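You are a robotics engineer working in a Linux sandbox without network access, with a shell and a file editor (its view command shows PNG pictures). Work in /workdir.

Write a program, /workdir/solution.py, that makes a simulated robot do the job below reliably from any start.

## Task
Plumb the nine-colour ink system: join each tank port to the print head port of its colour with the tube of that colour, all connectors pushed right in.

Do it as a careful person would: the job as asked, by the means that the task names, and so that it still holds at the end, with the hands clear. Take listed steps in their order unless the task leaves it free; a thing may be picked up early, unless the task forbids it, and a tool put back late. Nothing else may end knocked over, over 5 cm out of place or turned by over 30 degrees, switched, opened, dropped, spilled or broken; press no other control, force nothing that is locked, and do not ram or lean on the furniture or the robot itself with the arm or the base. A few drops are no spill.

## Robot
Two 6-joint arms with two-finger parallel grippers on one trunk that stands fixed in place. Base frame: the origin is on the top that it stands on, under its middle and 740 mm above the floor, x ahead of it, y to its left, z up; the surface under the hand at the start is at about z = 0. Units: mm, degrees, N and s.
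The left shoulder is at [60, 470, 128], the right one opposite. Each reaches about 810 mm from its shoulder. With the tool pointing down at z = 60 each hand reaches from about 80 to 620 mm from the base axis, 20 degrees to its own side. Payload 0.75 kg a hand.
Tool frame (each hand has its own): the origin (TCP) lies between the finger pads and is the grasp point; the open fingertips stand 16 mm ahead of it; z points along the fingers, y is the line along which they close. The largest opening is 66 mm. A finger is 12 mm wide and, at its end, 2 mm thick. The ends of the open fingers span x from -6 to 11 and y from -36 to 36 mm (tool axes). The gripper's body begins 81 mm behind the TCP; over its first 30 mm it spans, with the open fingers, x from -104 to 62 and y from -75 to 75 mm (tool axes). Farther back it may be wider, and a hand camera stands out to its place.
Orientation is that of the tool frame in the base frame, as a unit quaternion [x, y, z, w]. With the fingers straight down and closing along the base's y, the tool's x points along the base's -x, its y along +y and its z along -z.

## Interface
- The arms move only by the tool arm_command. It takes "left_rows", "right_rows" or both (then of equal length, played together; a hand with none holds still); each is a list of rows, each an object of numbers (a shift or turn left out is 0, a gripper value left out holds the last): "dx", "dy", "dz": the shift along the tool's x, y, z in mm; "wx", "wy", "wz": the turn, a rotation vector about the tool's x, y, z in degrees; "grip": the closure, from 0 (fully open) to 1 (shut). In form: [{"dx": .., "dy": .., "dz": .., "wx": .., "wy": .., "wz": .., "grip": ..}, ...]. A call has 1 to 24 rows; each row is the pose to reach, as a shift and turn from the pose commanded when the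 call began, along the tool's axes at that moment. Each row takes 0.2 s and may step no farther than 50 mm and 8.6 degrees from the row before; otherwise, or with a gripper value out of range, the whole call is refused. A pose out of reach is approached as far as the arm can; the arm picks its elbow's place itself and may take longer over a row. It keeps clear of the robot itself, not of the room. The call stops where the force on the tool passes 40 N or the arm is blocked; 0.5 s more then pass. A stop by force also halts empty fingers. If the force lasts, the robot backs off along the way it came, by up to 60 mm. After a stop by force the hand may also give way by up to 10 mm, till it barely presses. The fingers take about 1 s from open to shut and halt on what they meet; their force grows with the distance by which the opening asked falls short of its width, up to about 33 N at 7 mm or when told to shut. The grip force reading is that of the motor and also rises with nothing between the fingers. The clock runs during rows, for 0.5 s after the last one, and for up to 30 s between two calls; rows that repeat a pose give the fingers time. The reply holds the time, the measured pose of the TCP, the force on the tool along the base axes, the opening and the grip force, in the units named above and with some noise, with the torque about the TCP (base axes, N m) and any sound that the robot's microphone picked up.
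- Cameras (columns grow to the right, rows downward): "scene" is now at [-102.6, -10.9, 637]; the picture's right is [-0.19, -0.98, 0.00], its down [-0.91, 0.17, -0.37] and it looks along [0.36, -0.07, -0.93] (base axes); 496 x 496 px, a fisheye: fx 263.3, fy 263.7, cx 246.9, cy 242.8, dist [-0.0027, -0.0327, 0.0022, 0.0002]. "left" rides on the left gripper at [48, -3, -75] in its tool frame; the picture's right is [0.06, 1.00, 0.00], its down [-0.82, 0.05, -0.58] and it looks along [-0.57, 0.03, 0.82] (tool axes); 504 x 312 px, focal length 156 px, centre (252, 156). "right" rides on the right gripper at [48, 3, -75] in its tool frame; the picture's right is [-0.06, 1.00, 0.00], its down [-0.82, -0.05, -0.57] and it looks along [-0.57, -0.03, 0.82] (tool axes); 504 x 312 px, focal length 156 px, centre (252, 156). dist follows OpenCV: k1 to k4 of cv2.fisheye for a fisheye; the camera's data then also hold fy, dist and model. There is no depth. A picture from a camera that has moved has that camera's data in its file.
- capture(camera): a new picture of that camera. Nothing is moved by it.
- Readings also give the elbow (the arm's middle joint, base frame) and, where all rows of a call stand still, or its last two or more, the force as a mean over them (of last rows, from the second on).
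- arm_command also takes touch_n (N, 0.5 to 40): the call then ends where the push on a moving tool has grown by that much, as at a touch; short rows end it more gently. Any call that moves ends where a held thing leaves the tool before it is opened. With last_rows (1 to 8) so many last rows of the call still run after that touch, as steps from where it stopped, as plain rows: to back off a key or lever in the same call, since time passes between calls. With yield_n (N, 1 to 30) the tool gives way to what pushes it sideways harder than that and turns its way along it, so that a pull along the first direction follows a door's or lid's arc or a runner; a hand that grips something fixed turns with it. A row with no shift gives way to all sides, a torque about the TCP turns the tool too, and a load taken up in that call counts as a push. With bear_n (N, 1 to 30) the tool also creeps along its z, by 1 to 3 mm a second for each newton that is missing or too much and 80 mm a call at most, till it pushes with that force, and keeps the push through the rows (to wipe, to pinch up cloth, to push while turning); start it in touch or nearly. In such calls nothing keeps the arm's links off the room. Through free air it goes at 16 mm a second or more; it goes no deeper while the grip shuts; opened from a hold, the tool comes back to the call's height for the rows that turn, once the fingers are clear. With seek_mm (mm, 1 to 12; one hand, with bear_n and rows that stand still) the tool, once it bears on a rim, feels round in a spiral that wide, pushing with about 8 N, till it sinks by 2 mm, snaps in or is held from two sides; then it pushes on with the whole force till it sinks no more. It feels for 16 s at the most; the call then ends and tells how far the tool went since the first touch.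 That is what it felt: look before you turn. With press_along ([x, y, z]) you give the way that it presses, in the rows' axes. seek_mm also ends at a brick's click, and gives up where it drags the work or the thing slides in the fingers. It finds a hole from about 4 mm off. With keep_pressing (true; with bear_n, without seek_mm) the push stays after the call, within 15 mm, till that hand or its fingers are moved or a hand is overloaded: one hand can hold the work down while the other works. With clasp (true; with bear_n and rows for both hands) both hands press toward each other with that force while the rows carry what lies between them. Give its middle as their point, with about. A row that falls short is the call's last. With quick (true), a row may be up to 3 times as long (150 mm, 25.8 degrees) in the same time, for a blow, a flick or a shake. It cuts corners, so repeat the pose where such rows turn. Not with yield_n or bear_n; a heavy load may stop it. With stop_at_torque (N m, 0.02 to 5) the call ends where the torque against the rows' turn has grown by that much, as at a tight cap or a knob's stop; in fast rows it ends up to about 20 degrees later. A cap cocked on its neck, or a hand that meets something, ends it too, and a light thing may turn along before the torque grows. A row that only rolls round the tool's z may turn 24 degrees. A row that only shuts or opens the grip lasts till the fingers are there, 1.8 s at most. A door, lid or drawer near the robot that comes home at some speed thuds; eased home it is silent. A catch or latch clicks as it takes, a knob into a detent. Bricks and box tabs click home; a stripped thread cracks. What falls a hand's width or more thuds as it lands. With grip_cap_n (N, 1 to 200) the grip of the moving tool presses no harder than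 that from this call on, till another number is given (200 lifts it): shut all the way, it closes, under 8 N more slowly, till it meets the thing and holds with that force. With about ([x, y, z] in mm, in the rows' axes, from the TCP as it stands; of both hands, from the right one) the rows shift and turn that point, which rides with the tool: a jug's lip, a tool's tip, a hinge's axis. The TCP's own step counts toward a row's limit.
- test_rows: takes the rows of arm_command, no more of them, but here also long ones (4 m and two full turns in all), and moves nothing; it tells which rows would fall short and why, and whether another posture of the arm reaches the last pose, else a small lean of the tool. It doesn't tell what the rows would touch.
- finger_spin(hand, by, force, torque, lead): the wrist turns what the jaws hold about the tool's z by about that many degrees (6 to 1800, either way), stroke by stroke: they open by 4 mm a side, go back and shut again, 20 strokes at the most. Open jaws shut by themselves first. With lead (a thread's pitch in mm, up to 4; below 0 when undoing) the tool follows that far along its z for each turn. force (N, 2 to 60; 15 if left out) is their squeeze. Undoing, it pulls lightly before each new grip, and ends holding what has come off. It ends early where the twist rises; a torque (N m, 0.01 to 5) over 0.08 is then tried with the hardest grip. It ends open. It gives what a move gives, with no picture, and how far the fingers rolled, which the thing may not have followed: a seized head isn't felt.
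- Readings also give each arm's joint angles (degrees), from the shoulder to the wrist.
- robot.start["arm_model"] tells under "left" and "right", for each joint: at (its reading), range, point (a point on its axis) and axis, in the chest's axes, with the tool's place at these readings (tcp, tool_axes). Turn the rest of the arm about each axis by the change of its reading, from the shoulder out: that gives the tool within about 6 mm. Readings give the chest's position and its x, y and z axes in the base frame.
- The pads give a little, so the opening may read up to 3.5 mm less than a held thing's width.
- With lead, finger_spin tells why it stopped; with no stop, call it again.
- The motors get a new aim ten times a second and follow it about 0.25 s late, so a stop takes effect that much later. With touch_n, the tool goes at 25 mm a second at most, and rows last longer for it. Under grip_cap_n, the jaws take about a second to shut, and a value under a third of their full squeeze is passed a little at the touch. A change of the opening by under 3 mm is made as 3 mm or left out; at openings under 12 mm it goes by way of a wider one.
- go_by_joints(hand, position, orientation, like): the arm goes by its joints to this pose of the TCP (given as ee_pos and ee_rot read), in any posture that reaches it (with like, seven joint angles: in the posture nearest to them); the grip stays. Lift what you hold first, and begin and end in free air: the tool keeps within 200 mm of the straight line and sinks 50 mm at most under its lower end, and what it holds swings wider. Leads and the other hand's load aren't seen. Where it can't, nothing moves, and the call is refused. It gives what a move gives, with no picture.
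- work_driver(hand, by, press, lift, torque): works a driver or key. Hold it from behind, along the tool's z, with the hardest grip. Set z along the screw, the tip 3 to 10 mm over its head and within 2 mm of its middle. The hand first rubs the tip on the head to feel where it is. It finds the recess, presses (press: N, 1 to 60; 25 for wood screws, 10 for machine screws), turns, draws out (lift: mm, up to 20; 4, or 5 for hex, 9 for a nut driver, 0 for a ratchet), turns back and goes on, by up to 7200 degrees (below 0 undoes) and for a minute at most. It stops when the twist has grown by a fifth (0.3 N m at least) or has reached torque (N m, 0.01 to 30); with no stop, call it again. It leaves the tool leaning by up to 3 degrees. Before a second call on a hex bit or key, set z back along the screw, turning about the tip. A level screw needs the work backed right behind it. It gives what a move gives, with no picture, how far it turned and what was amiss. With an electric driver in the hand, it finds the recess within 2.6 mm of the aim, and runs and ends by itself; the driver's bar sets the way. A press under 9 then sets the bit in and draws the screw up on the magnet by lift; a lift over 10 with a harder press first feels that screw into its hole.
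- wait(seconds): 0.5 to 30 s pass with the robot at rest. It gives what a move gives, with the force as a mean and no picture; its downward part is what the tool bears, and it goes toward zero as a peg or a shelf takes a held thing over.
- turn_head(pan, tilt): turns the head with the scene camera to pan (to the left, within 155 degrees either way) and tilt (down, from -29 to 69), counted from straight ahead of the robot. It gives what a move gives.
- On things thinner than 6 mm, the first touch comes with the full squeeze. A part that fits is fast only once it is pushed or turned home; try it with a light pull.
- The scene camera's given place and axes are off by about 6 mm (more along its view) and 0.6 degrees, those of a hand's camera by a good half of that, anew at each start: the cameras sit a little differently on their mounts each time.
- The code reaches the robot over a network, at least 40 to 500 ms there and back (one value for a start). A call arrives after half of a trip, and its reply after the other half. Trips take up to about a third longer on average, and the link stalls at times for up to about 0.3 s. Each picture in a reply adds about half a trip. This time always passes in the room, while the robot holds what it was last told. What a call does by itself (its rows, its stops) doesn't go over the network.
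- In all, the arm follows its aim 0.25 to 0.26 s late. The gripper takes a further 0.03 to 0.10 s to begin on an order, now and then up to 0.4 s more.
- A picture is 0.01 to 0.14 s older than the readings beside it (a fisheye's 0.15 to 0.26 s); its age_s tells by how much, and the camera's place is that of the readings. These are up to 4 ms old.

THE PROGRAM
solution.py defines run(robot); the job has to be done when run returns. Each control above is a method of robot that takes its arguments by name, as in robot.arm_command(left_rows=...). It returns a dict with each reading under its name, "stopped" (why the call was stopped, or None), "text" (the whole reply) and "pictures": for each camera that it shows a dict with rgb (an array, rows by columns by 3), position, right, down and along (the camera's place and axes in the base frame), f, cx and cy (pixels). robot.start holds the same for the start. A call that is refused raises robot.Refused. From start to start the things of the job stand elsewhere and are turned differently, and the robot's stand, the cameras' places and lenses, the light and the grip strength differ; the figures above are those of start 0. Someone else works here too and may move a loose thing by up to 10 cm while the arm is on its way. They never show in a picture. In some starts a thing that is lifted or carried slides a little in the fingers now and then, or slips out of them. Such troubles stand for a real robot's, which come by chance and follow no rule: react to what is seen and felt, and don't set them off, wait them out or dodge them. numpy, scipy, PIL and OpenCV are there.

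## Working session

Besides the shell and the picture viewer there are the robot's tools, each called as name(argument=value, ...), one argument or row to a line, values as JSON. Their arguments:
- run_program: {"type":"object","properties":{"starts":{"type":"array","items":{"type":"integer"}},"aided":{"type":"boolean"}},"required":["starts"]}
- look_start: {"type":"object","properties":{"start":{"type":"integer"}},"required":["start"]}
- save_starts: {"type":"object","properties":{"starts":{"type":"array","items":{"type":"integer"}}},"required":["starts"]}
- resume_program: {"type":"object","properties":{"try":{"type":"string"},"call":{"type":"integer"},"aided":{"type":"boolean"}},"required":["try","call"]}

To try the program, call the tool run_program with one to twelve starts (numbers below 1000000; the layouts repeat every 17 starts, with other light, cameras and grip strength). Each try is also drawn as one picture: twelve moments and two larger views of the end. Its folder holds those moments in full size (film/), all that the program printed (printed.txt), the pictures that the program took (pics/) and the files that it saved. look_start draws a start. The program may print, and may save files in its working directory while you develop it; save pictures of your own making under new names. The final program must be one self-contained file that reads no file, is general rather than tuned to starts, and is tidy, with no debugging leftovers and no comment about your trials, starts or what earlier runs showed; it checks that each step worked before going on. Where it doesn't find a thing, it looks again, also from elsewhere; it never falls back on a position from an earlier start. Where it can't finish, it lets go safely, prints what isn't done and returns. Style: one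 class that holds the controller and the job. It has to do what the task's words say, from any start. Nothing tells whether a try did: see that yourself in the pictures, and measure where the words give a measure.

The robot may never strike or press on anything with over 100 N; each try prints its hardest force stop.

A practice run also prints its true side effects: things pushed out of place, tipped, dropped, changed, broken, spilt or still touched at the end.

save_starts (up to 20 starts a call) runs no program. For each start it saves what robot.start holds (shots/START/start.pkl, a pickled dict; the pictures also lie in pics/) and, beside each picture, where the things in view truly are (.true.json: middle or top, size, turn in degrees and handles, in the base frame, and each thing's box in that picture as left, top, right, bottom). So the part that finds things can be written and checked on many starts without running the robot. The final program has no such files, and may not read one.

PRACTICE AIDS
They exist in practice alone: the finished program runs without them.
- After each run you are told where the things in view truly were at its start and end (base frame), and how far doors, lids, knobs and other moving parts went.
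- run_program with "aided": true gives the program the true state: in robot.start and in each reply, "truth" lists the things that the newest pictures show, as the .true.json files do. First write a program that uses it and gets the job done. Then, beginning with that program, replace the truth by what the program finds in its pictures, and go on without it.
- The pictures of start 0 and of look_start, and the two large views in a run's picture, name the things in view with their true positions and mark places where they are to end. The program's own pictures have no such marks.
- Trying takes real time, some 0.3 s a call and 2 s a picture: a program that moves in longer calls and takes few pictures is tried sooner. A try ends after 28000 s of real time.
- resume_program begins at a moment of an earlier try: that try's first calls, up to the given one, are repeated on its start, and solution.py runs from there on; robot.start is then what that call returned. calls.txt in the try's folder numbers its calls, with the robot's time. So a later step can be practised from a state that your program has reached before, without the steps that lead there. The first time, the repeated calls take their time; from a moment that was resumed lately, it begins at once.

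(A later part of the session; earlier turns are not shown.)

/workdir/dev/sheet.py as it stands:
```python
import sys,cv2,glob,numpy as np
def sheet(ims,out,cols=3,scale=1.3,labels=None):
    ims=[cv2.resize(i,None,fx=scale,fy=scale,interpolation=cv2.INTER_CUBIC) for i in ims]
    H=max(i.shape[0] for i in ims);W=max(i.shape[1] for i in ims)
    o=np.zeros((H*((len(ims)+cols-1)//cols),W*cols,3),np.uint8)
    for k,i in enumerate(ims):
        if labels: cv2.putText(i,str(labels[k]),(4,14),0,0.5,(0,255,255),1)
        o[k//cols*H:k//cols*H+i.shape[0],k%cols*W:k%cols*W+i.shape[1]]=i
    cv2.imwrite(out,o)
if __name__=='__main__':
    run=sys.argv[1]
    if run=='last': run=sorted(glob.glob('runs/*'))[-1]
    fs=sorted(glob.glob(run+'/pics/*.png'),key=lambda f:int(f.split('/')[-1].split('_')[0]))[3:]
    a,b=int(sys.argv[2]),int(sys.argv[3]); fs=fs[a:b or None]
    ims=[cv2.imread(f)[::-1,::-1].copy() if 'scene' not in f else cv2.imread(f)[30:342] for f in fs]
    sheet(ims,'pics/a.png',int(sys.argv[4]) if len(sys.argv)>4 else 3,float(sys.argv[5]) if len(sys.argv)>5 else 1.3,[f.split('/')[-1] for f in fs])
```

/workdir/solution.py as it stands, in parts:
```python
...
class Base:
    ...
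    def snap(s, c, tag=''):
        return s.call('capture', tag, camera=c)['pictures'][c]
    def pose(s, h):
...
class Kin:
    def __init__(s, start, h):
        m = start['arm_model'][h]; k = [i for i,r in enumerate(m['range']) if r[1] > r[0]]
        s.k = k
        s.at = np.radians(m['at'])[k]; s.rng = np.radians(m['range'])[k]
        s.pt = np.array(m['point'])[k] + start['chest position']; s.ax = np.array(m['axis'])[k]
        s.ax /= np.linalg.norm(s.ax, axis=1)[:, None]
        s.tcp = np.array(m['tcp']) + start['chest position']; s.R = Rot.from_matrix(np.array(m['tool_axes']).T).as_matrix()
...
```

```bash
mkdir -p /workdir/dev/src; cd /workdir/dev/src; cat > 00_head.py <<'E'
"""Plumbs a nine-colour ink system: every tube joins the tank and print head ports of its colour.

Lengths are in mm and forces in N. Poses are (position, rotation matrix) in the base frame.
"""
from types import SimpleNamespace

import cv2
import numpy as np
from scipy.optimize import least_squares, linear_sum_assignment
from scipy.spatial.transform import Rotation

# Colours as they look once the light blue table has been balanced to TABLE.
INKS = dict(black=(.16, .16, .18), grey=(.62, .62, .64), blue=(.14, .35, .85),
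            teal=(.15, .72, .68), red=(.85, .15, .22), pink=(1, .6, .78),
            yellow=(1, .88, .15), orange=(1, .5, .15), green=(.2, .65, .22))
NAMES = list(INKS)
RGB = np.array(list(INKS.values()))
TABLE = np.array([.84, 1, 1.14])

PORT_HEIGHT = 38
UP = np.array([0, 0, 1.])

# Outline of an open fingertip in the tool's x and y, 16 mm ahead of the TCP.
FINGERTIP = np.array([[-11.5, 39.1], [-0.8, 33.3], [9.2, 33.4], [5.9, 44]])

# Spread of an arm's unknowns: six joint offsets and four sags (degrees), camera turn (degrees),
# tool shift, shoulder height, and the shift and turn of the panel that the arm serves.
ARM_SPREAD = np.array([.7, 1, 1, 2, 2, 4, .5, .5, .5, .5, .4, .4, .4, 2, 2, 2, 3, 15, 15, 2])


def turn(vector):
    """Rotation matrix of a rotation vector in radians."""
    return cv2.Rodrigues(np.asarray(vector, float))[0]


def turn_of(matrix):
    """Rotation vector of a rotation matrix, in radians."""
    skew = (matrix - matrix.T)[[2, 0, 1], [1, 2, 0]] / 2
    sine = np.linalg.norm(skew)
    return skew * (np.arctan2(sine, (np.trace(matrix) - 1) / 2) / sine if sine > 1e-12 else 1)


def yawed(degrees):
    return turn(UP * np.radians(degrees))


def posture(yaw, tilt, lean=0):
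    """Fingers down, facing yaw, tips tilted forward and the hand leaning to its right."""
    return Rotation.from_euler('ZXY', [yaw, lean, -tilt], degrees=True).as_matrix() * [-1, 1, -1]


def chroma(colour):
    return colour / (colour.sum(-1, keepdims=True) + 1e-6)


def sample(image, pixels):
    """Values of an image at an array of (column, row) pairs, with a last axis of channels."""
    grid = pixels.reshape(-1, pixels.shape[-2], 2).astype(np.float32)
    values = cv2.remap(image, grid, None, cv2.INTER_LINEAR, borderMode=cv2.BORDER_REPLICATE)
    return values.reshape(*pixels.shape[:-1], -1)


def project(view, points, pose=None):
    """Pixels at which a view shows points; pose replaces the view's own camera pose."""
    place, axes = pose or view.pose
    rays = (points - place) @ axes
    if view.fisheye is None:
        return rays[..., :2] / np.maximum(rays[..., 2:], 1e-3) * view.focus + view.centre
    radius = np.linalg.norm(rays[..., :2], axis=-1, keepdims=True) + 1e-9
    angle = np.arctan2(radius, rays[..., 2:])
    angle = angle * np.polyval([*view.fisheye[::-1], 1], angle ** 2)
    return rays[..., :2] * angle / radius * view.focus + view.centre


class Setback(Exception):
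    """A step did not work out and has to be tried afresh."""


class InkPlumber:
    """Controls both arms and their cameras, and does the job with them."""

    def __init__(self, robot):
        self.robot = robot
        self.random = np.random.default_rng(0)
        self.arms = [self.describe_arm('left', 1), self.describe_arm('right', -1)]
        self.left, self.right = self.arms

E
cat > 10_kin.py <<'E'
    # ---------------------------------------------------------------- kinematics

    def describe_arm(self, name, side):
        start = self.robot.start
        model, picture = start['arm_model'][name], start['pictures'][name]
        chest = np.array(start['chest position'])
        joints = [i for i, (low, high) in enumerate(model['range']) if high > low]
        axes = np.array(model['axis'])[joints]
        arm = SimpleNamespace(
            name=name, side=side, joints=joints, zero=np.radians(model['at'])[joints],
            limits=np.radians(model['range'])[joints].T,
            points=np.array(model['point'])[joints] + chest,
            axes=axes / np.linalg.norm(axes, axis=1, keepdims=True),
            home=(model['tcp'] + chest, Rotation.from_matrix(model['tool_axes']).as_matrix().T),
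            errors=np.zeros(len(ARM_SPREAD)), sightings=[], panel=None, fingers=None,
            way=np.zeros(6), trim=np.zeros((3, 6)), aim_known=True)
        self.take_readings(arm, start)
        arm.aim = arm.q
        place, axes = self.chain(arm, arm.q)[:2]
        camera = np.array([picture['right'], picture['down'], picture['along']]).T
        arm.mount = (axes.T @ (picture['position'] - place),
                     Rotation.from_matrix(axes.T @ camera).as_matrix())
        return arm

    def take_readings(self, arm, reply):
        read = lambda key: np.array(reply[f'{arm.name}_{key}'])
        pose = read('ee_pos'), Rotation.from_quat(read('ee_rot')).as_matrix()
        rough = np.radians(read('joint angles'))[arm.joints]
        arm.q = self.solve(arm, pose, rough, self.chain)[0]
        arm.force, arm.width = read('wrist_force'), float(read('grip_width'))

    @staticmethod
    def chain(arm, q):
        """Nominal tool pose and Jacobian for joint readings q."""
        axes, shift = np.eye(3), np.zeros(3)
        lines, points = np.empty((2, 6, 3))
        for i, (axis, point, angle) in enumerate(zip(arm.axes, arm.points, q - arm.zero)):
            lines[i], points[i] = axes @ axis, axes @ point + shift
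            axes = axes @ turn(axis * angle)
            shift = points[i] - axes @ point
        place = axes @ arm.home[0] + shift
        levers = place - points
        moments = lines[:, [1, 2, 0]] * levers[:, [2, 0, 1]] - lines[:, [2, 0, 1]] * levers[:, [1, 2, 0]]
        return place, axes @ arm.home[1], np.vstack([moments.T, lines.T])

    def true_chain(self, arm, q, errors=None):
        """Tool pose and Jacobian with the arm's joint offsets and sag allowed for."""
        errors = arm.errors if errors is None else errors
        lever = self.chain(arm, q)[2][2]
        load = np.array([(lever[1] - lever[4]) / 400, (lever[2] - lever[4]) / 300,
                         lever[3] / 200, lever[4] / 200])
        offsets = errors[:6].copy()
        offsets[1:5] += load * errors[6:10]
        place, axes, jacobian = self.chain(arm, q + np.radians(offsets))
        return place + axes @ errors[13:16] + UP * errors[16], axes, jacobian

    def solve(self, arm, pose, q, chain=None):
        """Joint readings near q that give a tool pose, and by how far they miss it."""
        weights = np.array([1, 1, 1, 200, 200, 200])
        for _ in range(40):
            place, axes, jacobian = (chain or self.true_chain)(arm, q)
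            miss = np.r_[pose[0] - place, turn_of(pose[1] @ axes.T)] * weights
            if np.linalg.norm(miss) < .01:
                break
            jacobian = jacobian * weights[:, None]
            step = np.linalg.solve(jacobian.T @ jacobian + 4 * np.eye(6), jacobian.T @ miss)
            q = np.clip(q + step * min(1, .3 / np.abs(step).max()), *arm.limits)
        return q, np.linalg.norm(miss)

    def tool(self, arm):
        return self.true_chain(arm, arm.q)[:2]

    def camera(self, arm, q, errors=None):
        errors = arm.errors if errors is None else errors
        place, axes, _ = self.true_chain(arm, q, errors)
        return place + axes @ arm.mount[0], axes @ turn(np.radians(errors[10:13])) @ arm.mount[1]

E
cat > 20_move.py <<'E'
    # ---------------------------------------------------------------- motion

    def lag(self, arm, q, way):
        """How far the command has to lead joints that move in the directions way."""
        place, axes, _ = self.chain(arm, q)
        reach = np.linalg.norm((place - 200 * axes[:, 2] - arm.points[0])[:2])
        weight = np.array([0, -.00305 * reach, -.35, 0, 0, 0])
        friction = np.array([.13, .00235 * reach, .35, .18, .3, .15])
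        return np.radians(weight + friction * way) + arm.trim[way.astype(int), range(6)]

    @staticmethod
    def between(start, end, step, angle):
        """Poses along the straight way to end, at most step mm and angle degrees apart."""
        shift, spin = end[0] - start[0], turn_of(end[1] @ start[1].T)
        count = int(max(np.linalg.norm(shift) / step, np.degrees(np.linalg.norm(spin)) / angle)) + 1
        return [(start[0] + shift * t, turn(spin * t) @ start[1])
                for t in np.arange(1, count + 1) / count]

    def command(self, arm, aims, grip=None, **options):
        """Plays nominal poses as one call of rows, from the pose that was commanded last."""
        place, axes = self.chain(arm, arm.aim)[:2]
        rows = []
        for aim in aims:
            values = np.r_[axes.T @ (aim[0] - place), np.degrees(turn_of(axes.T @ aim[1]))]
            rows.append(dict(zip(('dx', 'dy', 'dz', 'wx', 'wy', 'wz'), values.tolist())))
            if grip is not None:
                rows[-1]['grip'] = float(np.clip(1 - grip / 65.5, 0, 1))
        reply = self.robot.arm_command(**{arm.name + '_rows': rows}, **options)
        self.take_readings(arm, reply)
        return reply

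    def move(self, arm, *poses, grip=None, step=36, free=True, **options):
        """Moves the tool through true poses, leading each joint by its friction and weight."""
        q, way, pose = arm.q, arm.way, self.tool(arm)
        aims = [(self.chain(arm, arm.aim)[:2], arm.aim, way)]
        for goal in poses:
            for pose in self.between(pose, goal, step, 7):
                target, miss = self.solve(arm, pose, q)
                if miss > 3:
                    raise Setback('a pose is out of reach')
                way = np.where(np.abs(target - q) > np.radians(.03), np.sign(target - q), way)
                q, aim = target, target + self.lag(arm, target, way)
                aims += [(row, aim, way)
                         for row in self.between(aims[-1][0], self.chain(arm, aim)[:2], 49, 8.4)]
        for first in range(1, len(aims), 24):
            batch = aims[first:first + 24]
            reply = self.command(arm, [row[0] for row in batch], grip, **options)
            arm.aim = self.solve(arm, batch[-1][0], batch[-1][1], self.chain)[0]
            arm.way = batch[-1][2]
            if reply['stopped']:
                self.lose_aim(arm)
                return reply
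        if free:
            self.learn_lag(arm)
        return reply

    def lose_aim(self, arm):
        """After a stop or a push the commanded pose can only be estimated."""
        arm.aim, arm.aim_known = arm.q + self.lag(arm, arm.q, arm.way), False

    def learn_lag(self, arm):
        surprise = arm.aim - arm.q - self.lag(arm, arm.q, arm.way)
        if arm.aim_known and np.abs(surprise).max() < np.radians(1):
            arm.trim[arm.way.astype(int), range(6)] += surprise
        else:
            arm.aim, arm.aim_known = arm.aim - surprise, True

    def settle(self, arm, pose, tolerance, tries=4, **options):
        """Brings the tool to a pose with repeated corrections, and tells what remains."""
        for _ in range(tries):
            miss = np.linalg.norm(self.tool(arm)[0] - pose[0])
            if miss < tolerance:
                break
            self.move(arm, pose, **options)
        return np.linalg.norm(self.tool(arm)[0] - pose[0])

    def set_grip(self, arm, width):
        return self.command(arm, [self.chain(arm, arm.aim)[:2]], width)

E
cat > 30_panel.py <<'E'
    # ---------------------------------------------------------------- panels and calibration

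    def look(self, arm=None):
        """A new picture from an arm's camera, or from the head."""
        name = arm.name if arm else 'scene'
        picture = self.robot.capture(camera=name)['pictures'][name]
        given = (np.array(picture['position']),
                 np.array([picture['right'], picture['down'], picture['along']]).T)
        return SimpleNamespace(
            image=picture['rgb'].astype(np.float32), arm=arm, q=arm and arm.q,
            pose=self.camera(arm, arm.q) if arm else given, fisheye=picture.get('dist'),
            focus=np.array([picture['f'], picture.get('fy', picture['f'])], np.float32),
            centre=np.array([picture['cx'], picture['cy']], np.float32))

    def find_panels(self, view):
        """Finds both rows of coloured ports in an overview, and the order of their colours."""
        xs, ys = np.arange(150, 750, 2.), np.arange(-550, 700, 2.)
        x, y = np.meshgrid(xs, ys, indexing='ij')
        level = lambda z: sample(view.image, project(view, np.dstack([x, y, 0 * x + z])))
        balance = TABLE / np.median(level(0)[:150, 175:500].reshape(-1, 3), 0)
        like = lambda image, colour, spread: np.exp(
            -((chroma(image) - chroma(np.array(colour))) ** 2).sum(-1) / spread ** 2)
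        floor, foot, ports, roof = (level(z) * balance for z in (0, 19, 43, 66))
        floor, roof = np.roll(floor, 4, 0), np.roll(roof, -5, 0)
        shade = np.clip(1.5 * (1 - roof.mean(-1) / (foot.mean(-1) + .05)), 0, 1)
        frame = like(foot, (1, 1, 1), .05) + like(floor, TABLE, .03) + shade * like(roof, (1, 1, 1), .08)
        pale = np.log(cv2.blur(ports, (1, 9)).min(-1) + .05)
        ports = cv2.blur(ports, (7, 9))
        tone = ports.mean(-1) / (cv2.blur(foot, (5, 3)).mean(-1) + .02)
        inks = np.dstack([like(ports, RGB[0], .1) * np.exp(-((tone - .25) / .25) ** 2),
                          like(ports, RGB[1], .035) * np.exp(-((tone - .8) / .3) ** 2),
                          *(like(ports, colour, .15) for colour in RGB[2:])]).astype(np.float32)
        unclaimed, panels = np.ones(x.shape), []
        inner = lambda image, by: image[40 + by[0]:by[0] - 40, 90 + by[1]:by[1] - 90]
        for name, pitch in (('tank', 38), ('print head', 30)):
            found = []
            for yaw in range(-24, 25, 2):
                steps = np.outer(4.5 - np.arange(19) / 2, yawed(yaw)[:2, 1]) * pitch / 2
                steps = np.rint(steps).astype(int)
                score = np.max([inner(inks, step) for step in steps[1::2]], 0).sum(-1)
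                for before, step, after in zip(steps[::2], steps[1::2], steps[2::2]):
                    gaps = np.minimum(inner(pale, before), inner(pale, after)) - inner(pale, step)
                    score = score + inner(frame, step) / 2 + 2 * np.clip(gaps, -.3, .3)
                score *= inner(unclaimed, (0, 0))
                i, j = np.unravel_index(score.argmax(), score.shape)
                found.append((score[i, j], xs[i + 40], ys[j + 90], yaw))
            score, *place, yaw = max(found)
            unclaimed[np.hypot(x - place[0], y - place[1]) < 250] = 0
            spots = np.array([[[0, (4 - i) * pitch + u, 43 + v] for u in (-5, 0, 5) for v in (-6, 0, 6)]
                              for i in range(9)]) @ yawed(yaw).T + [*place, 0]
            seen = sample(view.image, project(view, spots)).mean(1) * balance
            tones = np.log(seen.mean(1) / seen.mean())[:, None] - np.log(RGB.mean(1) / RGB.mean())
            cost = ((chroma(seen)[:, None] - chroma(RGB)) ** 2).sum(-1) + .01 * tones ** 2
            panels.append(SimpleNamespace(name=name, pitch=pitch, guess=np.array([*place, yaw]),
                                          score=score, order=linear_sum_assignment(cost)[1].tolist()))
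        return panels

    @staticmethod
    def panel_pose(arm, errors=None):
        """Middle of the foot of the arm's panel; its x points into the ports."""
        x, y, yaw = arm.panel.guess + (arm.errors if errors is None else errors)[17:20]
        return np.array([x, y, 0]), yawed(yaw)

    def port(self, arm, ink):
        place, axes = self.panel_pose(arm)
        across = (4 - arm.panel.order.index(ink)) * arm.panel.pitch
        return place + axes @ [0, across, PORT_HEIGHT], axes

    def camera_at_panel(self, arm, q, errors=None):
        (place, axes), (origin, frame) = self.camera(arm, q, errors), self.panel_pose(arm, errors)
        return frame.T @ (place - origin), frame.T @ axes

    @staticmethod
    def patch_edges(panel):
        """Points on the edges of the colour patches, their normals and the contrast there."""
        edges = []
        for i, ink in enumerate(panel.order):
            y, contrast = (4 - i) * panel.pitch, np.log(1.05 / (RGB[ink] + .05))
            for side in (-1, 1):
                edges += [((0, y + 13 * side, z), (0, side, 0), contrast) for z in np.linspace(28, 59, 6)]
                edges += [((0, y + u, 43.6 + 18.6 * side), (0, 0, side), contrast)
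                          for u in np.linspace(-9.5, 9.5, 4)]
        return np.array(edges, np.float32).transpose(1, 0, 2)

    def fit_panel(self, view, spread):
        """Camera pose in the panel's frame from the patch edges, searched within spread."""
        place, axes = start = self.camera_at_panel(view.arm, view.q)
        pivot = place + 100 * axes[:, 2]
        points, normals, contrast = self.patch_edges(view.arm.panel)
        size = np.array(view.image.shape[1::-1])
        inside = lambda pixels, margin: (np.abs(pixels - size / 2) < size / 2 + margin).all(-1)
        keep = (inside(project(view, points, start), 40) & ((points - place) @ axes[:, 2] > 30)
                & (np.linalg.norm(points - place, axis=1) < 330))
        points, normals, contrast = points[keep], normals[keep], contrast[keep]
        if len(points) < 20:
            return None

        def shifted(change):
            spin = Rotation.from_rotvec(np.radians(change[..., 3:])).as_matrix()
            return spin @ (place - pivot) + pivot + change[..., :3], spin @ axes

        def mismatch(outer, inner):
            return 4 * ((outer - inner - contrast) ** 2).sum(-1) / (contrast ** 2).sum(-1)

        logs = np.log(cv2.GaussianBlur(view.image, (0, 0), .7) + 6)
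        change, scatter = np.zeros(6), np.diag(spread ** 2)
        for depth in (5, 5, 4, 4, 3, 3, 2.5, 2, 2, 1.5, 1.5):
            trials = self.random.multivariate_normal(change, scatter, 600)
            places, frames = shifted(trials)
            poses = places[:, None].astype(np.float32), frames.astype(np.float32)
            outer, inner = (sample(logs, project(view, points + offset * normals, poses))
                            for offset in (min(depth, 2), -depth))
            score = np.exp(-mismatch(outer, inner)).sum(1) - ((trials / spread) ** 2).sum(1) / 2
            best = trials[np.argsort(-score)[:30]]
            change, scatter = best.mean(0), np.cov(best.T) * 1.4 + .03 * np.eye(6)
        across = np.linspace(-2, 2, 17)[:, None]
        for _ in range(4):
            pose = shifted(change)
            cuts = sample(view.image, project(view, points[:, None] + across * normals[:, None], pose))
            inner, outer = cuts[:, :3].mean(1), cuts[:, -3:].mean(1)
            rise = (outer - inner) / (((outer - inner) ** 2).sum(-1, keepdims=True) + 1e-6)
            offset = 2.125 - ((cuts - inner[:, None]) * rise[:, None]).sum((1, 2)) / 4
            pixels = project(view, points, pose)
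            good = ((mismatch(np.log(outer + 6), np.log(inner + 6)) < 1.3) & (np.abs(offset) < 1.3)
                    & inside(pixels, -4))
            if good.sum() < 12:
                return None
            seen = project(view, points + offset[:, None] * normals, pose)[good]
            along = (project(view, points + np.cross(normals, [1, 0, 0]), pose) - pixels)[good]
            normal = along[:, ::-1] * [1, -1] / np.linalg.norm(along, axis=1, keepdims=True)
            gaps = lambda trial: ((project(view, points[good], shifted(trial)) - seen) * normal).sum(1)
            gap = gaps(change)
            slopes = np.array([gaps(change + nudge) - gap for nudge in .01 * np.eye(6)]) / .01
            weighted = slopes / (1 + (gap / .5) ** 2) / .4 ** 2
            information = weighted @ slopes.T
            change = change - np.linalg.solve(information + np.diag(spread ** -2),
                                              weighted @ gap + change / spread ** 2)
        doubt = np.linalg.inv(information + 1e-4 * np.eye(6)) + np.diag([.3] * 3 + [.1] * 3) ** 2
        return SimpleNamespace(q=view.q, pose=shifted(change), pivot=pivot + change[:3], change=change,
                               weight=np.linalg.cholesky(np.linalg.inv(doubt)).T, support=good.sum())

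    def sight_panel(self, view, spread, tries=1):
        """Adds a view of the panel to the arm's calibration, and tells whether it was seen."""
        arm = view.arm
        fits = [self.fit_panel(view, np.repeat(spread, 3).astype(float)) for _ in range(tries)]
        fit = max(filter(None, fits), key=lambda fit: fit.support, default=None)
        if fit is None or fit.support < 25:
            return False
        arm.sightings.append(fit)

        def misfit(errors):
            terms = [errors / ARM_SPREAD]
            for seen in arm.sightings:
                place, axes = self.camera_at_panel(arm, seen.q, errors)
                spin = axes @ seen.pose[1].T
                shift = place + spin @ (seen.pivot - seen.pose[0]) - seen.pivot
                term = seen.weight @ np.r_[shift, np.degrees(turn_of(spin))]
                terms.append(term / (1 + term @ term / 100) ** .25)
            return np.concatenate(terms)

        arm.errors = least_squares(misfit, arm.errors, x_scale=ARM_SPREAD, method='lm', max_nfev=90).x
        view.pose = self.camera(arm, view.q)
        return True

    def fit_fingertips(self, arm, views):
        """Corrects the camera's place on the hand by the outline of the open fingertips."""
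        bright = np.sort([view.image.mean(-1) for view in views], 0)[-2]
        bright = np.log(cv2.GaussianBlur(bright, (0, 0), .8) + 10)
        points, normals = [], []
        for start, end in zip(FINGERTIP, FINGERTIP[1:]):
            normal = (end - start)[::-1] * [1, -1] / np.linalg.norm(end - start)
            for side in (-1, 1):
                points += [[*((start + (end - start) * t) * [1, side]), 16] for t in np.linspace(.1, .9, 8)]
                normals += [[*(normal * [1, side]), 0]] * 8
        place, axes = arm.mount
        for span in (9, 4, 1.5, .6):
            steps = np.linspace(-span, span, 15)
            places = place + np.stack(np.meshgrid(steps, steps, steps), -1).reshape(-1, 1, 3)
            depth = max(.7, span / 4) * np.array(normals)
            outer, inner = (sample(bright, project(views[0], points + side * depth, (places, axes)))
                            for side in (1, -1))
            place = places[(outer - inner).sum((1, 2)).argmax(), 0]
        arm.mount = place, axes

    def calibrate(self, arm):
        """Learns the arm's errors from views of its panel in different postures."""
        side, views = arm.side, []
        for back, across, height, yaw, tilt, lean in (
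                (170, -40, 130, 0, 22, 0), (110, -70, 90, 0, 20, 0), (90, 0, 80, 0, 20, 20),
                (100, -20, 80, -35, 20, 10), (90, -30, 80, 40, 20, 0), (110, -50, 75, 80, 20, 10),
                (130, 40, 110, 0, 5, 10)):
            origin, frame = self.panel_pose(arm)
            self.move(arm, (origin + frame @ [-back, -side * across, height],
                            frame @ posture(side * yaw, tilt, -side * lean)), grip=66)
            views.append(self.look(arm))
            self.sight_panel(views[-1], *(((3, 1.5), 1) if arm.sightings else ((10, 3.5), 4)))
        self.fit_fingertips(arm, views)
        arm.sightings = arm.sightings[:-1]
        self.sight_panel(views[-1], (3, 1.5))

E
cd /workdir; cat > dev/build.py <<'E'
import sys,glob
src=''.join(open(f).read() for f in sorted(glob.glob('/workdir/dev/src/*.py')))
open('/workdir/dev/core.py','w').write(src)
if len(sys.argv)>1:
    if sys.argv[1]=='final': open('/workdir/solution.py','w').write(src)
    else: open('/workdir/solution.py','w').write(src+'\n\n'+open('/workdir/dev/dbg.py').read()+'\n\n'+open(sys.argv[1]).read())
E
cat > dev/dbg.py <<'E'
import pickle, time, traceback
np.set_printoptions(precision=1, suppress=True, linewidth=220)
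def say(*a): print(*a, file=open('notes.txt', 'a'))
class Spy:
    def __init__(s, robot):
        s.r = robot; s.start = robot.start; s.Refused = robot.Refused; s.n = 0; s.last = robot.start; s.truth = robot.start.get('truth')
    def __getattr__(s, name):
        def f(**kw):
            t = time.time(); r = getattr(s.r, name)(**kw); s.n += 1
            if 'clock' in r: s.last = r
            if r.get('truth'): s.truth = r['truth']
            o = {k: (len(v) if 'rows' in k else v) for k, v in kw.items()}
            extra = ' | '.join(l for l in r['text'].split('\n') if not l.startswith(('clock', 'left_', 'right_', 'chest', 'head pan', 'truth'))) if name != 'capture' else ''
            say('#%d' % s.n, name, o, 't', r.get('clock'), 'real %.1f' % (time.time()-t), extra[:400])
            return r
        return f
class Dev(InkPlumber):
    def __init__(s, robot):
        s.kept = []
        super().__init__(Spy(robot))
    def move(s, arm, *poses, **kw):
        r = super().move(arm, *poses, **kw)
        p, R = s.tool(arm)
        say('   ', arm.name, 'at', p, 'err', p-poses[-1][0], np.degrees(turn_of(R@poses[-1][1].T)), 'F', arm.force, 'w', arm.width, 'way', arm.way.astype(int), 'trim', np.round(100*np.degrees(arm.trim[arm.way.astype(int), range(6)])).astype(int))
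        return r
    def look(s, arm=None):
        v = super().look(arm)
        s.kept.append(dict(vars(v), arm=arm and arm.name, image=v.image.astype(np.uint8), n=s.robot.n, width=arm and arm.width, tool=arm and s.tool(arm), truth=s.robot.truth))
        return v
    def sight_panel(s, view, *a, **k):
        ok = super().sight_panel(view, *a, **k)
        if ok: f = view.arm.sightings[-1]; say('    sight', f.support, f.change, view.arm.errors)
        else: say('    sight failed')
        return ok
    def state(s): return {k: v for k, v in vars(s).items() if k not in ('robot', 'kept')}
    def dump(s, name=None):
        pickle.dump((s.state(), s.robot.n), open('state%s.pkl' % (s.robot.n if name is None else name), 'wb'))
    def restore(s, path):
        st, n = pickle.load(open(path, 'rb')); vars(s).update(st); s.robot.n = n
    def finish(s):
        pickle.dump(s.kept, open('views.pkl', 'wb')); s.dump('')
def guarded(d, f):
    try: f(d)
    except Exception: traceback.print_exc(); say(traceback.format_exc())
    d.finish()
E
cat > dev/e1.py <<'E'
def job(d):
    d.robot.turn_head(pan=15, tilt=50); d.robot.wait(seconds=.5)
    d.left.panel, d.right.panel = d.find_panels(d.look()); say(d.left.panel, d.right.panel)
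    for arm in d.arms:
        t=time.process_time(); d.calibrate(arm); say('mount', arm.mount[0], time.process_time()-t)
        s = arm.side
        ys = (330, 450) if s > 0 else (-50, -190)
        for y in ys:
            d.move(arm, (np.array([290, y, 170.]), posture(70*s, 0))); d.look(arm)
        for x in (200, 330):
            d.move(arm, (np.array([x, np.mean(ys), 170.]), posture(0, 0))); d.look(arm)
        for x,y in ((380,ys[0]),(300,ys[1]),(220,np.mean(ys))):
            P=(np.array([x, y, 55.]), posture(80*s, 22)); d.settle(arm, P, .3, 5); d.look(arm)
        d.move(arm, (np.array([260, s*400, 200.]), posture(0, 0)))
    d.look(); d.dump()
def run(robot): guarded(Dev(robot), job)
E
python3 dev/build.py dev/e1.py; python3 -c "import solution"
```

```text
(no output)
```

run_program(
  starts=[0,1,3],
  aided=true,
)

```text
start 0: the program ran to its end; ended at 118 s after 86 calls; force stops 0; side effects: none; picture: runs/008_start0/film.png
truly, at the start (base frame, mm): yellow ink tube middle [183.0, 65.0, 3.0]; yellow tube connector middle [150.0, 356.0, 6.0], turned 6.0 degrees; yellow tube connector middle [215.0, -226.0, 6.0], turned 6.0 degrees; blue ink tube middle [237.0, 171.0, 3.0]; blue tube connector middle [241.0, 464.0, 6.0], turned -1.0 degrees; blue tube connector middle [233.0, -122.0, 6.0], turned -1.0 degrees; orange ink tube middle [278.0, 75.0, 3.0]; orange tube connector middle [276.0, 368.0, 6.0], turned 0.0 degrees; orange tube connector middle [279.0, -218.0, 6.0], turned 0.0 degrees; black ink tube middle [310.0, 134.0, 3.0]; black tube connector middle [366.0, 418.0, 6.0], turned -22.0 degrees; black tube connector middle [300.0, -158.0, 6.0], turned 0.0 degrees; pink ink tube middle [306.0, 186.0, 3.0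]; pink tube connector middle [283.0, 478.0, 6.0], turned 5.0 degrees; pink tube connector middle [318.0, -107.0, 6.0], turned 2.0 degrees; green ink tube middle [357.0, 117.0, 3.0]
truly, at the end (base frame, mm): yellow ink tube middle [183.0, 65.0, 3.0]; yellow tube connector middle [150.0, 356.0, 6.0], turned 6.0 degrees; yellow tube connector middle [215.0, -226.0, 6.0], turned 6.0 degrees; blue ink tube middle [237.0, 171.0, 3.0]; blue tube connector middle [241.0, 464.0, 6.0], turned -1.0 degrees; blue tube connector middle [233.0, -122.0, 6.0], turned -1.0 degrees; orange ink tube middle [278.0, 75.0, 3.0]; orange tube connector middle [276.0, 368.0, 6.0], turned 0.0 degrees; orange tube connector middle [279.0, -218.0, 6.0], turned 0.0 degrees; black ink tube middle [310.0, 134.0, 3.0]; black tube connector middle [366.0, 418.0, 6.0], turned -22.0 degrees; black tube connector middle [300.0, -158.0, 6.0], turned 0.0 degrees; pink ink tube middle [306.0, 186.0, 3.0]; pink tube connector middle [283.0, 478.0, 6.0], turned 5.0 degrees; pink tube connector middle [318.0, -107.0, 6.0], turned 2.0 degrees; green ink tube middle [357.0, 117.0, 3.0]

start 1: the program ran to its end; ended at 98 s after 86 calls; force stops 0; side effects: none; picture: runs/008_start1/film.png
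truly, at the start (base frame, mm): yellow ink tube middle [159.0, 156.0, 3.0]; yellow tube connector middle [203.0, 446.0, 6.0], turned -9.0 degrees; yellow tube connector middle [115.0, -134.0, 6.0], turned -9.0 degrees; blue ink tube middle [240.0, 132.0, 3.0]; blue tube connector middle [240.0, 425.0, 6.0], turned 0.0 degrees; blue tube connector middle [240.0, -161.0, 6.0], turned 0.0 degrees; orange ink tube middle [313.0, 2.0, 3.0]; orange tube connector middle [267.0, 291.0, 6.0], turned 5.0 degrees; orange tube connector middle [354.0, -287.0, 6.0], turned 9.0 degrees; black ink tube middle [297.0, 185.0, 3.0]; black tube connector middle [304.0, 478.0, 6.0], turned -2.0 degrees; black tube connector middle [287.0, -108.0, 6.0], turned -2.0 degrees; pink ink tube middle [343.0, 212.0, 3.0]; pink tube connector middle [353.0, 504.0, 6.0], turned -2.0 degrees; pink tube connector middle [333.0, -81.0, 7.0], turned -2.0 degrees; green ink tube middle [360.0, 132.0, 3.0]
truly, at the end (base frame, mm): yellow ink tube middle [159.0, 156.0, 3.0]; yellow tube connector middle [203.0, 446.0, 6.0], turned -9.0 degrees; yellow tube connector middle [115.0, -134.0, 6.0], turned -9.0 degrees; blue ink tube middle [240.0, 132.0, 3.0]; blue tube connector middle [240.0, 425.0, 6.0], turned 0.0 degrees; blue tube connector middle [240.0, -161.0, 6.0], turned 0.0 degrees; orange ink tube middle [313.0, 2.0, 3.0]; orange tube connector middle [354.0, -287.0, 6.0], turned 9.0 degrees; black ink tube middle [297.0, 185.0, 3.0]; black tube connector middle [304.0, 478.0, 6.0], turned -2.0 degrees; black tube connector middle [287.0, -108.0, 6.0], turned -2.0 degrees; pink ink tube middle [343.0, 212.0, 3.0]; pink tube connector middle [333.0, -81.0, 7.0], turned -2.0 degrees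; green ink tube middle [360.0, 132.0, 3.0]; green tube connector middle [360.0, 425.0, 6.0], turned 0.0 degrees; green tube connector middle [360.0, -161.0, 6.0], turned 0.0 degrees

start 3: the program ran to its end; ended at 122 s after 86 calls; force stops 0; side effects: none; picture: runs/008_start3/film.png
truly, at the start (base frame, mm): yellow ink tube middle [181.0, 188.0, 3.0]; yellow tube connector middle [197.0, 481.0, 6.0], turned -3.0 degrees; yellow tube connector middle [166.0, -104.0, 6.0], turned -3.0 degrees; blue ink tube middle [245.0, 197.0, 3.0]; blue tube connector middle [263.0, 490.0, 6.0], turned -4.0 degrees; blue tube connector middle [230.0, -95.0, 7.0], turned -4.0 degrees; orange ink tube middle [250.0, 92.0, 3.0]; orange tube connector middle [298.0, 379.0, 7.0], turned -27.0 degrees; orange tube connector middle [232.0, -200.0, 6.0], turned -3.0 degrees; black ink tube middle [284.0, 144.0, 3.0]; black tube connector middle [274.0, 437.0, 6.0], turned 2.0 degrees; black tube connector middle [295.0, -149.0, 6.0], turned 2.0 degrees; pink ink tube middle [322.0, 151.0, 3.0]; pink tube connector middle [314.0, 444.0, 6.0], turned 1.0 degrees; pink tube connector middle [329.0, -142.0, 6.0], turned 1.0 degrees; green ink tube middle [360.0, 132.0, 3.0]
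truly, at the end (base frame, mm): yellow ink tube middle [181.0, 188.0, 3.0]; yellow tube connector middle [197.0, 481.0, 6.0], turned -3.0 degrees; yellow tube connector middle [166.0, -104.0, 6.0], turned -3.0 degrees; blue ink tube middle [245.0, 197.0, 3.0]; blue tube connector middle [263.0, 490.0, 6.0], turned -4.0 degrees; blue tube connector middle [230.0, -95.0, 7.0], turned -4.0 degrees; orange ink tube middle [250.0, 92.0, 3.0]; orange tube connector middle [298.0, 379.0, 7.0], turned -27.0 degrees; orange tube connector middle [232.0, -200.0, 6.0], turned -3.0 degrees; black ink tube middle [284.0, 144.0, 3.0]; black tube connector middle [274.0, 437.0, 6.0], turned 2.0 degrees; black tube connector middle [295.0, -149.0, 6.0], turned 2.0 degrees; pink ink tube middle [322.0, 151.0, 3.0]; pink tube connector middle [329.0, -142.0, 6.0], turned 1.0 degrees; green ink tube middle [360.0, 132.0, 3.0]; green tube connector middle [360.0, 425.0, 6.0], turned 0.0 degrees
```

```bash
cd /workdir; cut -c1-210 runs/008_start0/notes.txt | grep -v capture | head -50; grep -h -E "mount|namespace|failed" runs/008_start*/notes.txt | cut -c1-200
```

```text
#1 turn_head {'pan': 15, 'tilt': 50} t 1.5 real 0.9 
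#2 wait {'seconds': 0.5} t 2.8 real 0.9 
namespace(name='tank', pitch=38, guess=array([510., 304.,   0.]), score=np.float64(22.286210496722), order=[0, 1, 2, 3, 4, 5, 6, 7, 8]) namespace(name='print head', pitch=30, guess=array([506., -84.,   0.]), sc
#4 arm_command {'left_rows': 7} t 6.7 real 1.9 left joints allow a turn about the tool's z of: [210.0, -130.0]
    left at [341.  342.4 137.3] err [ 1.  -1.6  7.3] [-0.7 -0.7 -0. ] F [ 0.3 -1.5  3.9] w 65.9 way [-1  1  1 -1 -1  1] trim [ -3  81  60 -35 -39  23]
    sight 105 [16.5  8.9 -6.4 -1.3 -0.9  4.9] [ -0.3   0.4   0.3  -0.8  -1.1   4.7  -0.1  -0.1   0.    0.   -0.   -0.1  -0.1   0.    0.1   0.7  -1.5 -14.5  -7.7  -0.7]
#6 arm_command {'left_rows': 2} t 8.9 real 1.0 left joints allow a turn about the tool's z of: [190.0, -150.0]
    left at [387.3 366.8  90.7] err [ 0.9 -0.8  0.7] [-0.3 -0.3 -0. ] F [-4.7  0.6 -0.3] w 65.9 way [-1  1 -1  1 -1 -1] trim [  1  87   2 -26  -8  16]
    sight 89 [ 1.5 -0.7 -0.1 -0.3 -0.5 -0.2] [ -0.2   0.2  -0.1  -0.2  -0.3   5.    0.1  -0.2   0.    0.   -0.3  -0.3  -0.1  -0.1   0.7   1.1  -3.1 -16.   -5.9   0.2]
#8 arm_command {'left_rows': 3} t 11.1 real 1.0 left joints allow a turn about the tool's z of: [180.0, -170.0]
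    left at [405.3 299.1  79.8] err [ 1.3  1.3 -0.2] [ 0.3 -0.   0.1] F [-4.6  2.2  0.2] w 65.9 way [ 1  1 -1  1 -1 -1] trim [ 11  71  23  36 -16 -29]
    sight 111 [-0.  -2.6  1.2 -0.3  0.1 -0.1] [ -0.2  -0.   -0.3   0.    0.5   4.8   0.2  -0.1   0.4   0.   -0.3  -0.4  -0.    1.1  -0.1   3.3  -3.4 -17.   -6.3   0.1]
#10 arm_command {'left_rows': 6} t 13.7 real 1.3 left joints allow a turn about the tool's z of: [140.0, -210.0]
    left at [392.3 317.9  79.4] err [-0.7  0.3 -0.6] [ 0.3  0.  -0.2] F [-6.4  2.1 -1.1] w 65.9 way [-1  1 -1 -1  1 -1] trim [-12  74  14   3   1 -42]
    sight 124 [-1.   1.  -1.   0.3 -0.5  0. ] [ -0.2  -0.1  -0.4  -0.2   0.3   5.    0.3  -0.2   0.4   0.1  -0.3  -0.1  -0.    1.7  -1.    3.7  -4.2 -16.1  -7.1   0.1]
#12 arm_command {'left_rows': 11} t 17.6 real 1.8 left joints allow a turn about the tool's z of: [250.0, -90.0]
    left at [403.8 325.3  80.2] err [-0.1 -1.4  0.2] [-0.   0.1  0.2] F [-4.8  3.7 -1.1] w 65.9 way [ 1  1 -1 -1  1  1] trim [ -7  56  45 -11 -30   6]
    sight 106 [-2.   0.6 -0.7  0.3  0.3  0. ] [ -0.2  -0.1  -0.5  -0.    0.5   5.    0.2  -0.2   0.3   0.8  -0.5  -0.2  -0.    1.7  -0.4   4.6  -3.1 -15.2  -6.9   0.3]
#14 arm_command {'left_rows': 6} t 20.4 real 1.5 left joints allow a turn about the tool's z of: [300.0, -50.0]
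    left at [385.3 347.   76.6] err [0.8 0.5 1.6] [-0.2 -0.5 -0. ] F [ 5.8 -4.1 -1.9] w 65.9 way [ 1 -1  1 -1  1  1] trim [ 2 39 40 11  3 -9]
    sight 57 [-2.   0.6 -0.   0.1 -0.1  0.1] [ -0.2   0.3  -0.7  -0.1   0.5   5.1   0.4  -0.2  -0.    0.8  -0.5  -0.3  -0.    0.7  -0.3   4.2  -3.5 -13.7  -6.9   0.3]
#16 arm_command {'left_rows': 12} t 24.5 real 2.1 left joints allow a turn about the tool's z of: [190.0, -150.0]
    left at [364.7 257.4 108.8] err [-1.8  1.  -1.2] [-0.1  0.5 -0.1] F [-6.5  2.3 -2.7] w 65.9 way [-1  1 -1  1  1 -1] trim [  9  59  17 -10 -17   9]
    sight 128 [ 0.6  0.1 -0.6 -0.1 -0.4 -0. ] [ -0.2   0.1  -0.5  -0.1   0.5   4.8   0.3  -0.2  -0.1   0.6  -0.4  -0.4  -0.    0.5  -0.1   3.9  -4.2 -14.1  -6.9   0. ]
    sight 128 [-0.1  0.6  2.2 -0.1 -0.4 -0.1] [ -0.2   0.1  -0.5  -0.1   0.4   4.8   0.3  -0.2  -0.2   0.6  -0.3  -0.4  -0.    0.4  -0.    1.8  -3.2 -14.   -6.9   0. ]
mount [ 47.5  -3.6 -70.9] 3.6576674869999994
#18 arm_command {'left_rows': 11} t 29.1 real 2.3 left joints allow a turn about the tool's z of: [270.0, -70.0]
    left at [290.8 329.1 169.4] err [ 0.8 -0.9 -0.6] [-0.1 -0.1 -0.5] F [ 4.2 -2.6  0.9] w 65.9 way [-1 -1  1 -1  1  1] trim [ 8 23 43  2 10 39]
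#20 arm_command {'left_rows': 4} t 31.2 real 1.1 left joints allow a turn about the tool's z of: [240.0, -100.0]
    left at [288.4 449.6 169.5] err [-1.6 -0.4 -0.5] [-0.1  0.2 -0.2] F [ 4.1 -0.3  1.2] w 65.9 way [-1 -1  1 -1  1 -1] trim [ 3 41 19 -9  0 29]
#22 arm_command {'left_rows': 10} t 34.5 real 1.8 left joints allow a turn about the tool's z of: [200.0, -150.0]
    left at [201.4 390.5 170.9] err [1.4 0.5 0.9] [-0.2 -0.3  0.6] F [ 4.7 -2.   1.7] w 65.9 way [ 1 -1  1 -1  1 -1] trim [ 43  49  31 -10  16  11]
#24 arm_command {'left_rows': 4} t 36.7 real 1.3 left joints allow a turn about the tool's z of: [180.0, -160.0]
    left at [329.  390.  170.1] err [-1.  -0.   0.1] [-0.  -0.3 -0.1] F [-4.4  1.3 -1.5] w 65.9 way [-1  1 -1 -1 -1 -1] trim [ -8  93 -13  -3   4  10]
#26 arm_command {'left_rows': 12} t 40.3 real 2.2 left joints allow a turn about the tool's z of: [290.0, -50.0]
    left at [380.4 326.7  56. ] err [ 0.4 -3.3  1. ] [-0.3 -0.2 -0.2] F [-5.5  4.4 -0.4] w 65.9 way [ 1  1 -1 -1  1  1] trim [ 11  91  21 -19  13  41]
#27 arm_command {'left_rows': 1} t 41.4 real 1.3 left joints allow a turn about the tool's z of: [290.0, -50.0]
    left at [381.4 329.8  53.9] err [ 1.4 -0.2 -1.1] [ 0.1 -0.2  0.2] F [ 1.1 -0.7  3.3] w 65.9 way [-1  1  1 -1 -1  1] trim [-8 56 51  4 15 -3]
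#28 arm_command {'left_rows': 1} t 42.5 real 0.7 left joints allow a turn about the tool's z of: [290.0, -50.0]
    left at [379.3 331.1  54.1] err [-0.7  1.1 -0.9] [0.2 0.5 0.1] F [ 4.6 -3.9 -2.6] w 65.9 way [-1 -1  1  1  1 -1] trim [  4  28  59 -23 -20  28]
#29 arm_command {'left_rows': 1} t 43.5 real 0.7 left joints allow a turn about the tool's z of: [290.0, -50.0]
    left at [379.3 329.5  55.8] err [-0.7 -0.5  0.8] [ 0.   0.  -0.1] F [ 6.1 -3.9 -1.5] w 65.9 way [ 1 -1  1 -1 -1  1] trim [-3 41 58  1  0  3]
#30 arm_command {'left_rows': 1} t 44.6 real 0.7 left joints allow a turn about the tool's z of: [290.0, -50.0]
    left at [379.6 330.4  54.5] err [-0.4  0.4 -0.5] [ 0.1 -0.1 -0.1] F [-0.2  0.   2.6] w 65.9 way [-1  1  1 -1 -1  1] trim [-2 61 38 16 15  0]
#32 arm_command {'left_rows': 4} t 46.7 real 1.5 left joints allow a turn about the tool's z of: [280.0, -60.0]
    left at [300.5 446.9  54.5] err [ 0.5 -3.1 -0.5] [-0.4 -0.3  0.3] F [ 5.2 -2.7 -1.4] w 65.9 way [-1 -1  1 -1 -1 -1] trim [-43  31  46 -12  43 -38]
#33 arm_command {'left_rows': 1} t 47.6 real 1.4 left joints allow a turn about the tool's z of: [280.0, -60.0]
    left at [299.5 450.9  55.2] err [-0.5  0.9  0.2] [-0.3 -0.1  0.1] F [ 5.7 -2.4 -1.1] w 65.9 way [-1 -1  1 -1  1 -1] trim [-10  61  27 -31   0  -5]
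#34 arm_command {'left_rows': 1} t 48.6 real 0.7 left joints allow a turn about the tool's z of: [280.0, -60.0]
    left at [300.7 450.   55.3] err [0.7 0.  0.3] [ 0.  -0.3  0.1] F [-4.6  2.8 -1.2] w 65.9 way [ 1  1 -1 -1  1  1] trim [ -6  64  22 -13  11 -33]
namespace(name='tank', pitch=38, guess=array([510., 304.,   0.]), score=np.float64(22.286210496722), order=[0, 1, 2, 3, 4, 5, 6, 7, 8]) namespace(name='print head', pitch=30, guess=array([506., -84., 
mount [ 47.5  -3.6 -70.9] 3.6576674869999994
mount [ 49.5   3.3 -74. ] 3.614509997999999
namespace(name='tank', pitch=38, guess=array([510., 304.,   0.]), score=np.float64(18.02939369391847), order=[0, 1, 2, 3, 4, 5, 6, 7, 8]) namespace(name='print head', pitch=30, guess=array([504., -80.
mount [ 50.8  -3.  -74.2] 3.3880868029999998
mount [ 47.5   3.5 -77.2] 3.9486656889999994
namespace(name='tank', pitch=38, guess=array([502., 296.,   0.]), score=np.float64(20.912563268092025), order=[0, 1, 2, 3, 4, 5, 6, 7, 8]) namespace(name='print head', pitch=30, guess=array([502., -82
mount [ 48.6  -2.6 -79.5] 4.048445065
mount [ 50.5   4.4 -75.1] 3.7191241349999995
```

```bash
cd /workdir; cat > dev/vw.py <<'E'
import sys,pickle,glob; sys.path.insert(0,'/workdir/dev')
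from core import *
from sheet import sheet
np.set_printoptions(precision=1,suppress=True,linewidth=220)
def views(run):
    V=[SimpleNamespace(**v) for v in pickle.load(open(run+'/views.pkl','rb'))]
    for v in V: v.image=v.image.astype(np.float32)
    return V
def ortho(v,x0,x1,y0,y1,z=7,s=1):
    X,Y=np.meshgrid(np.arange(x1,x0,-1/s),np.arange(y1,y0,-1/s),indexing='ij')
    return sample(v.image,project(v,np.dstack([X,Y,X*0+z])))
def bgr(i): return np.clip(i,0,255).astype(np.uint8)[...,::-1].copy()
def up(v): return bgr(v.image[::-1,::-1] if v.arm else v.image[60:372])
E
cat > dev/t3.py <<'E'
from vw import *
ims=[]
for run in ('runs/008_start0','runs/008_start3'):
  V=views(run)
  for h,(y0,y1) in (('left',(220,580)),('right',(-320,40))):
    W=[v for v in V if v.arm==h][7:11]
    ims+=[bgr(ortho(v,100,520,y0,y1)) for v in W]+[bgr(ortho(V[-1],100,520,y0,y1))]
sheet(ims,'pics/a.png',5,1)
E
python3 dev/t3.py
```

```text
(no output)
```

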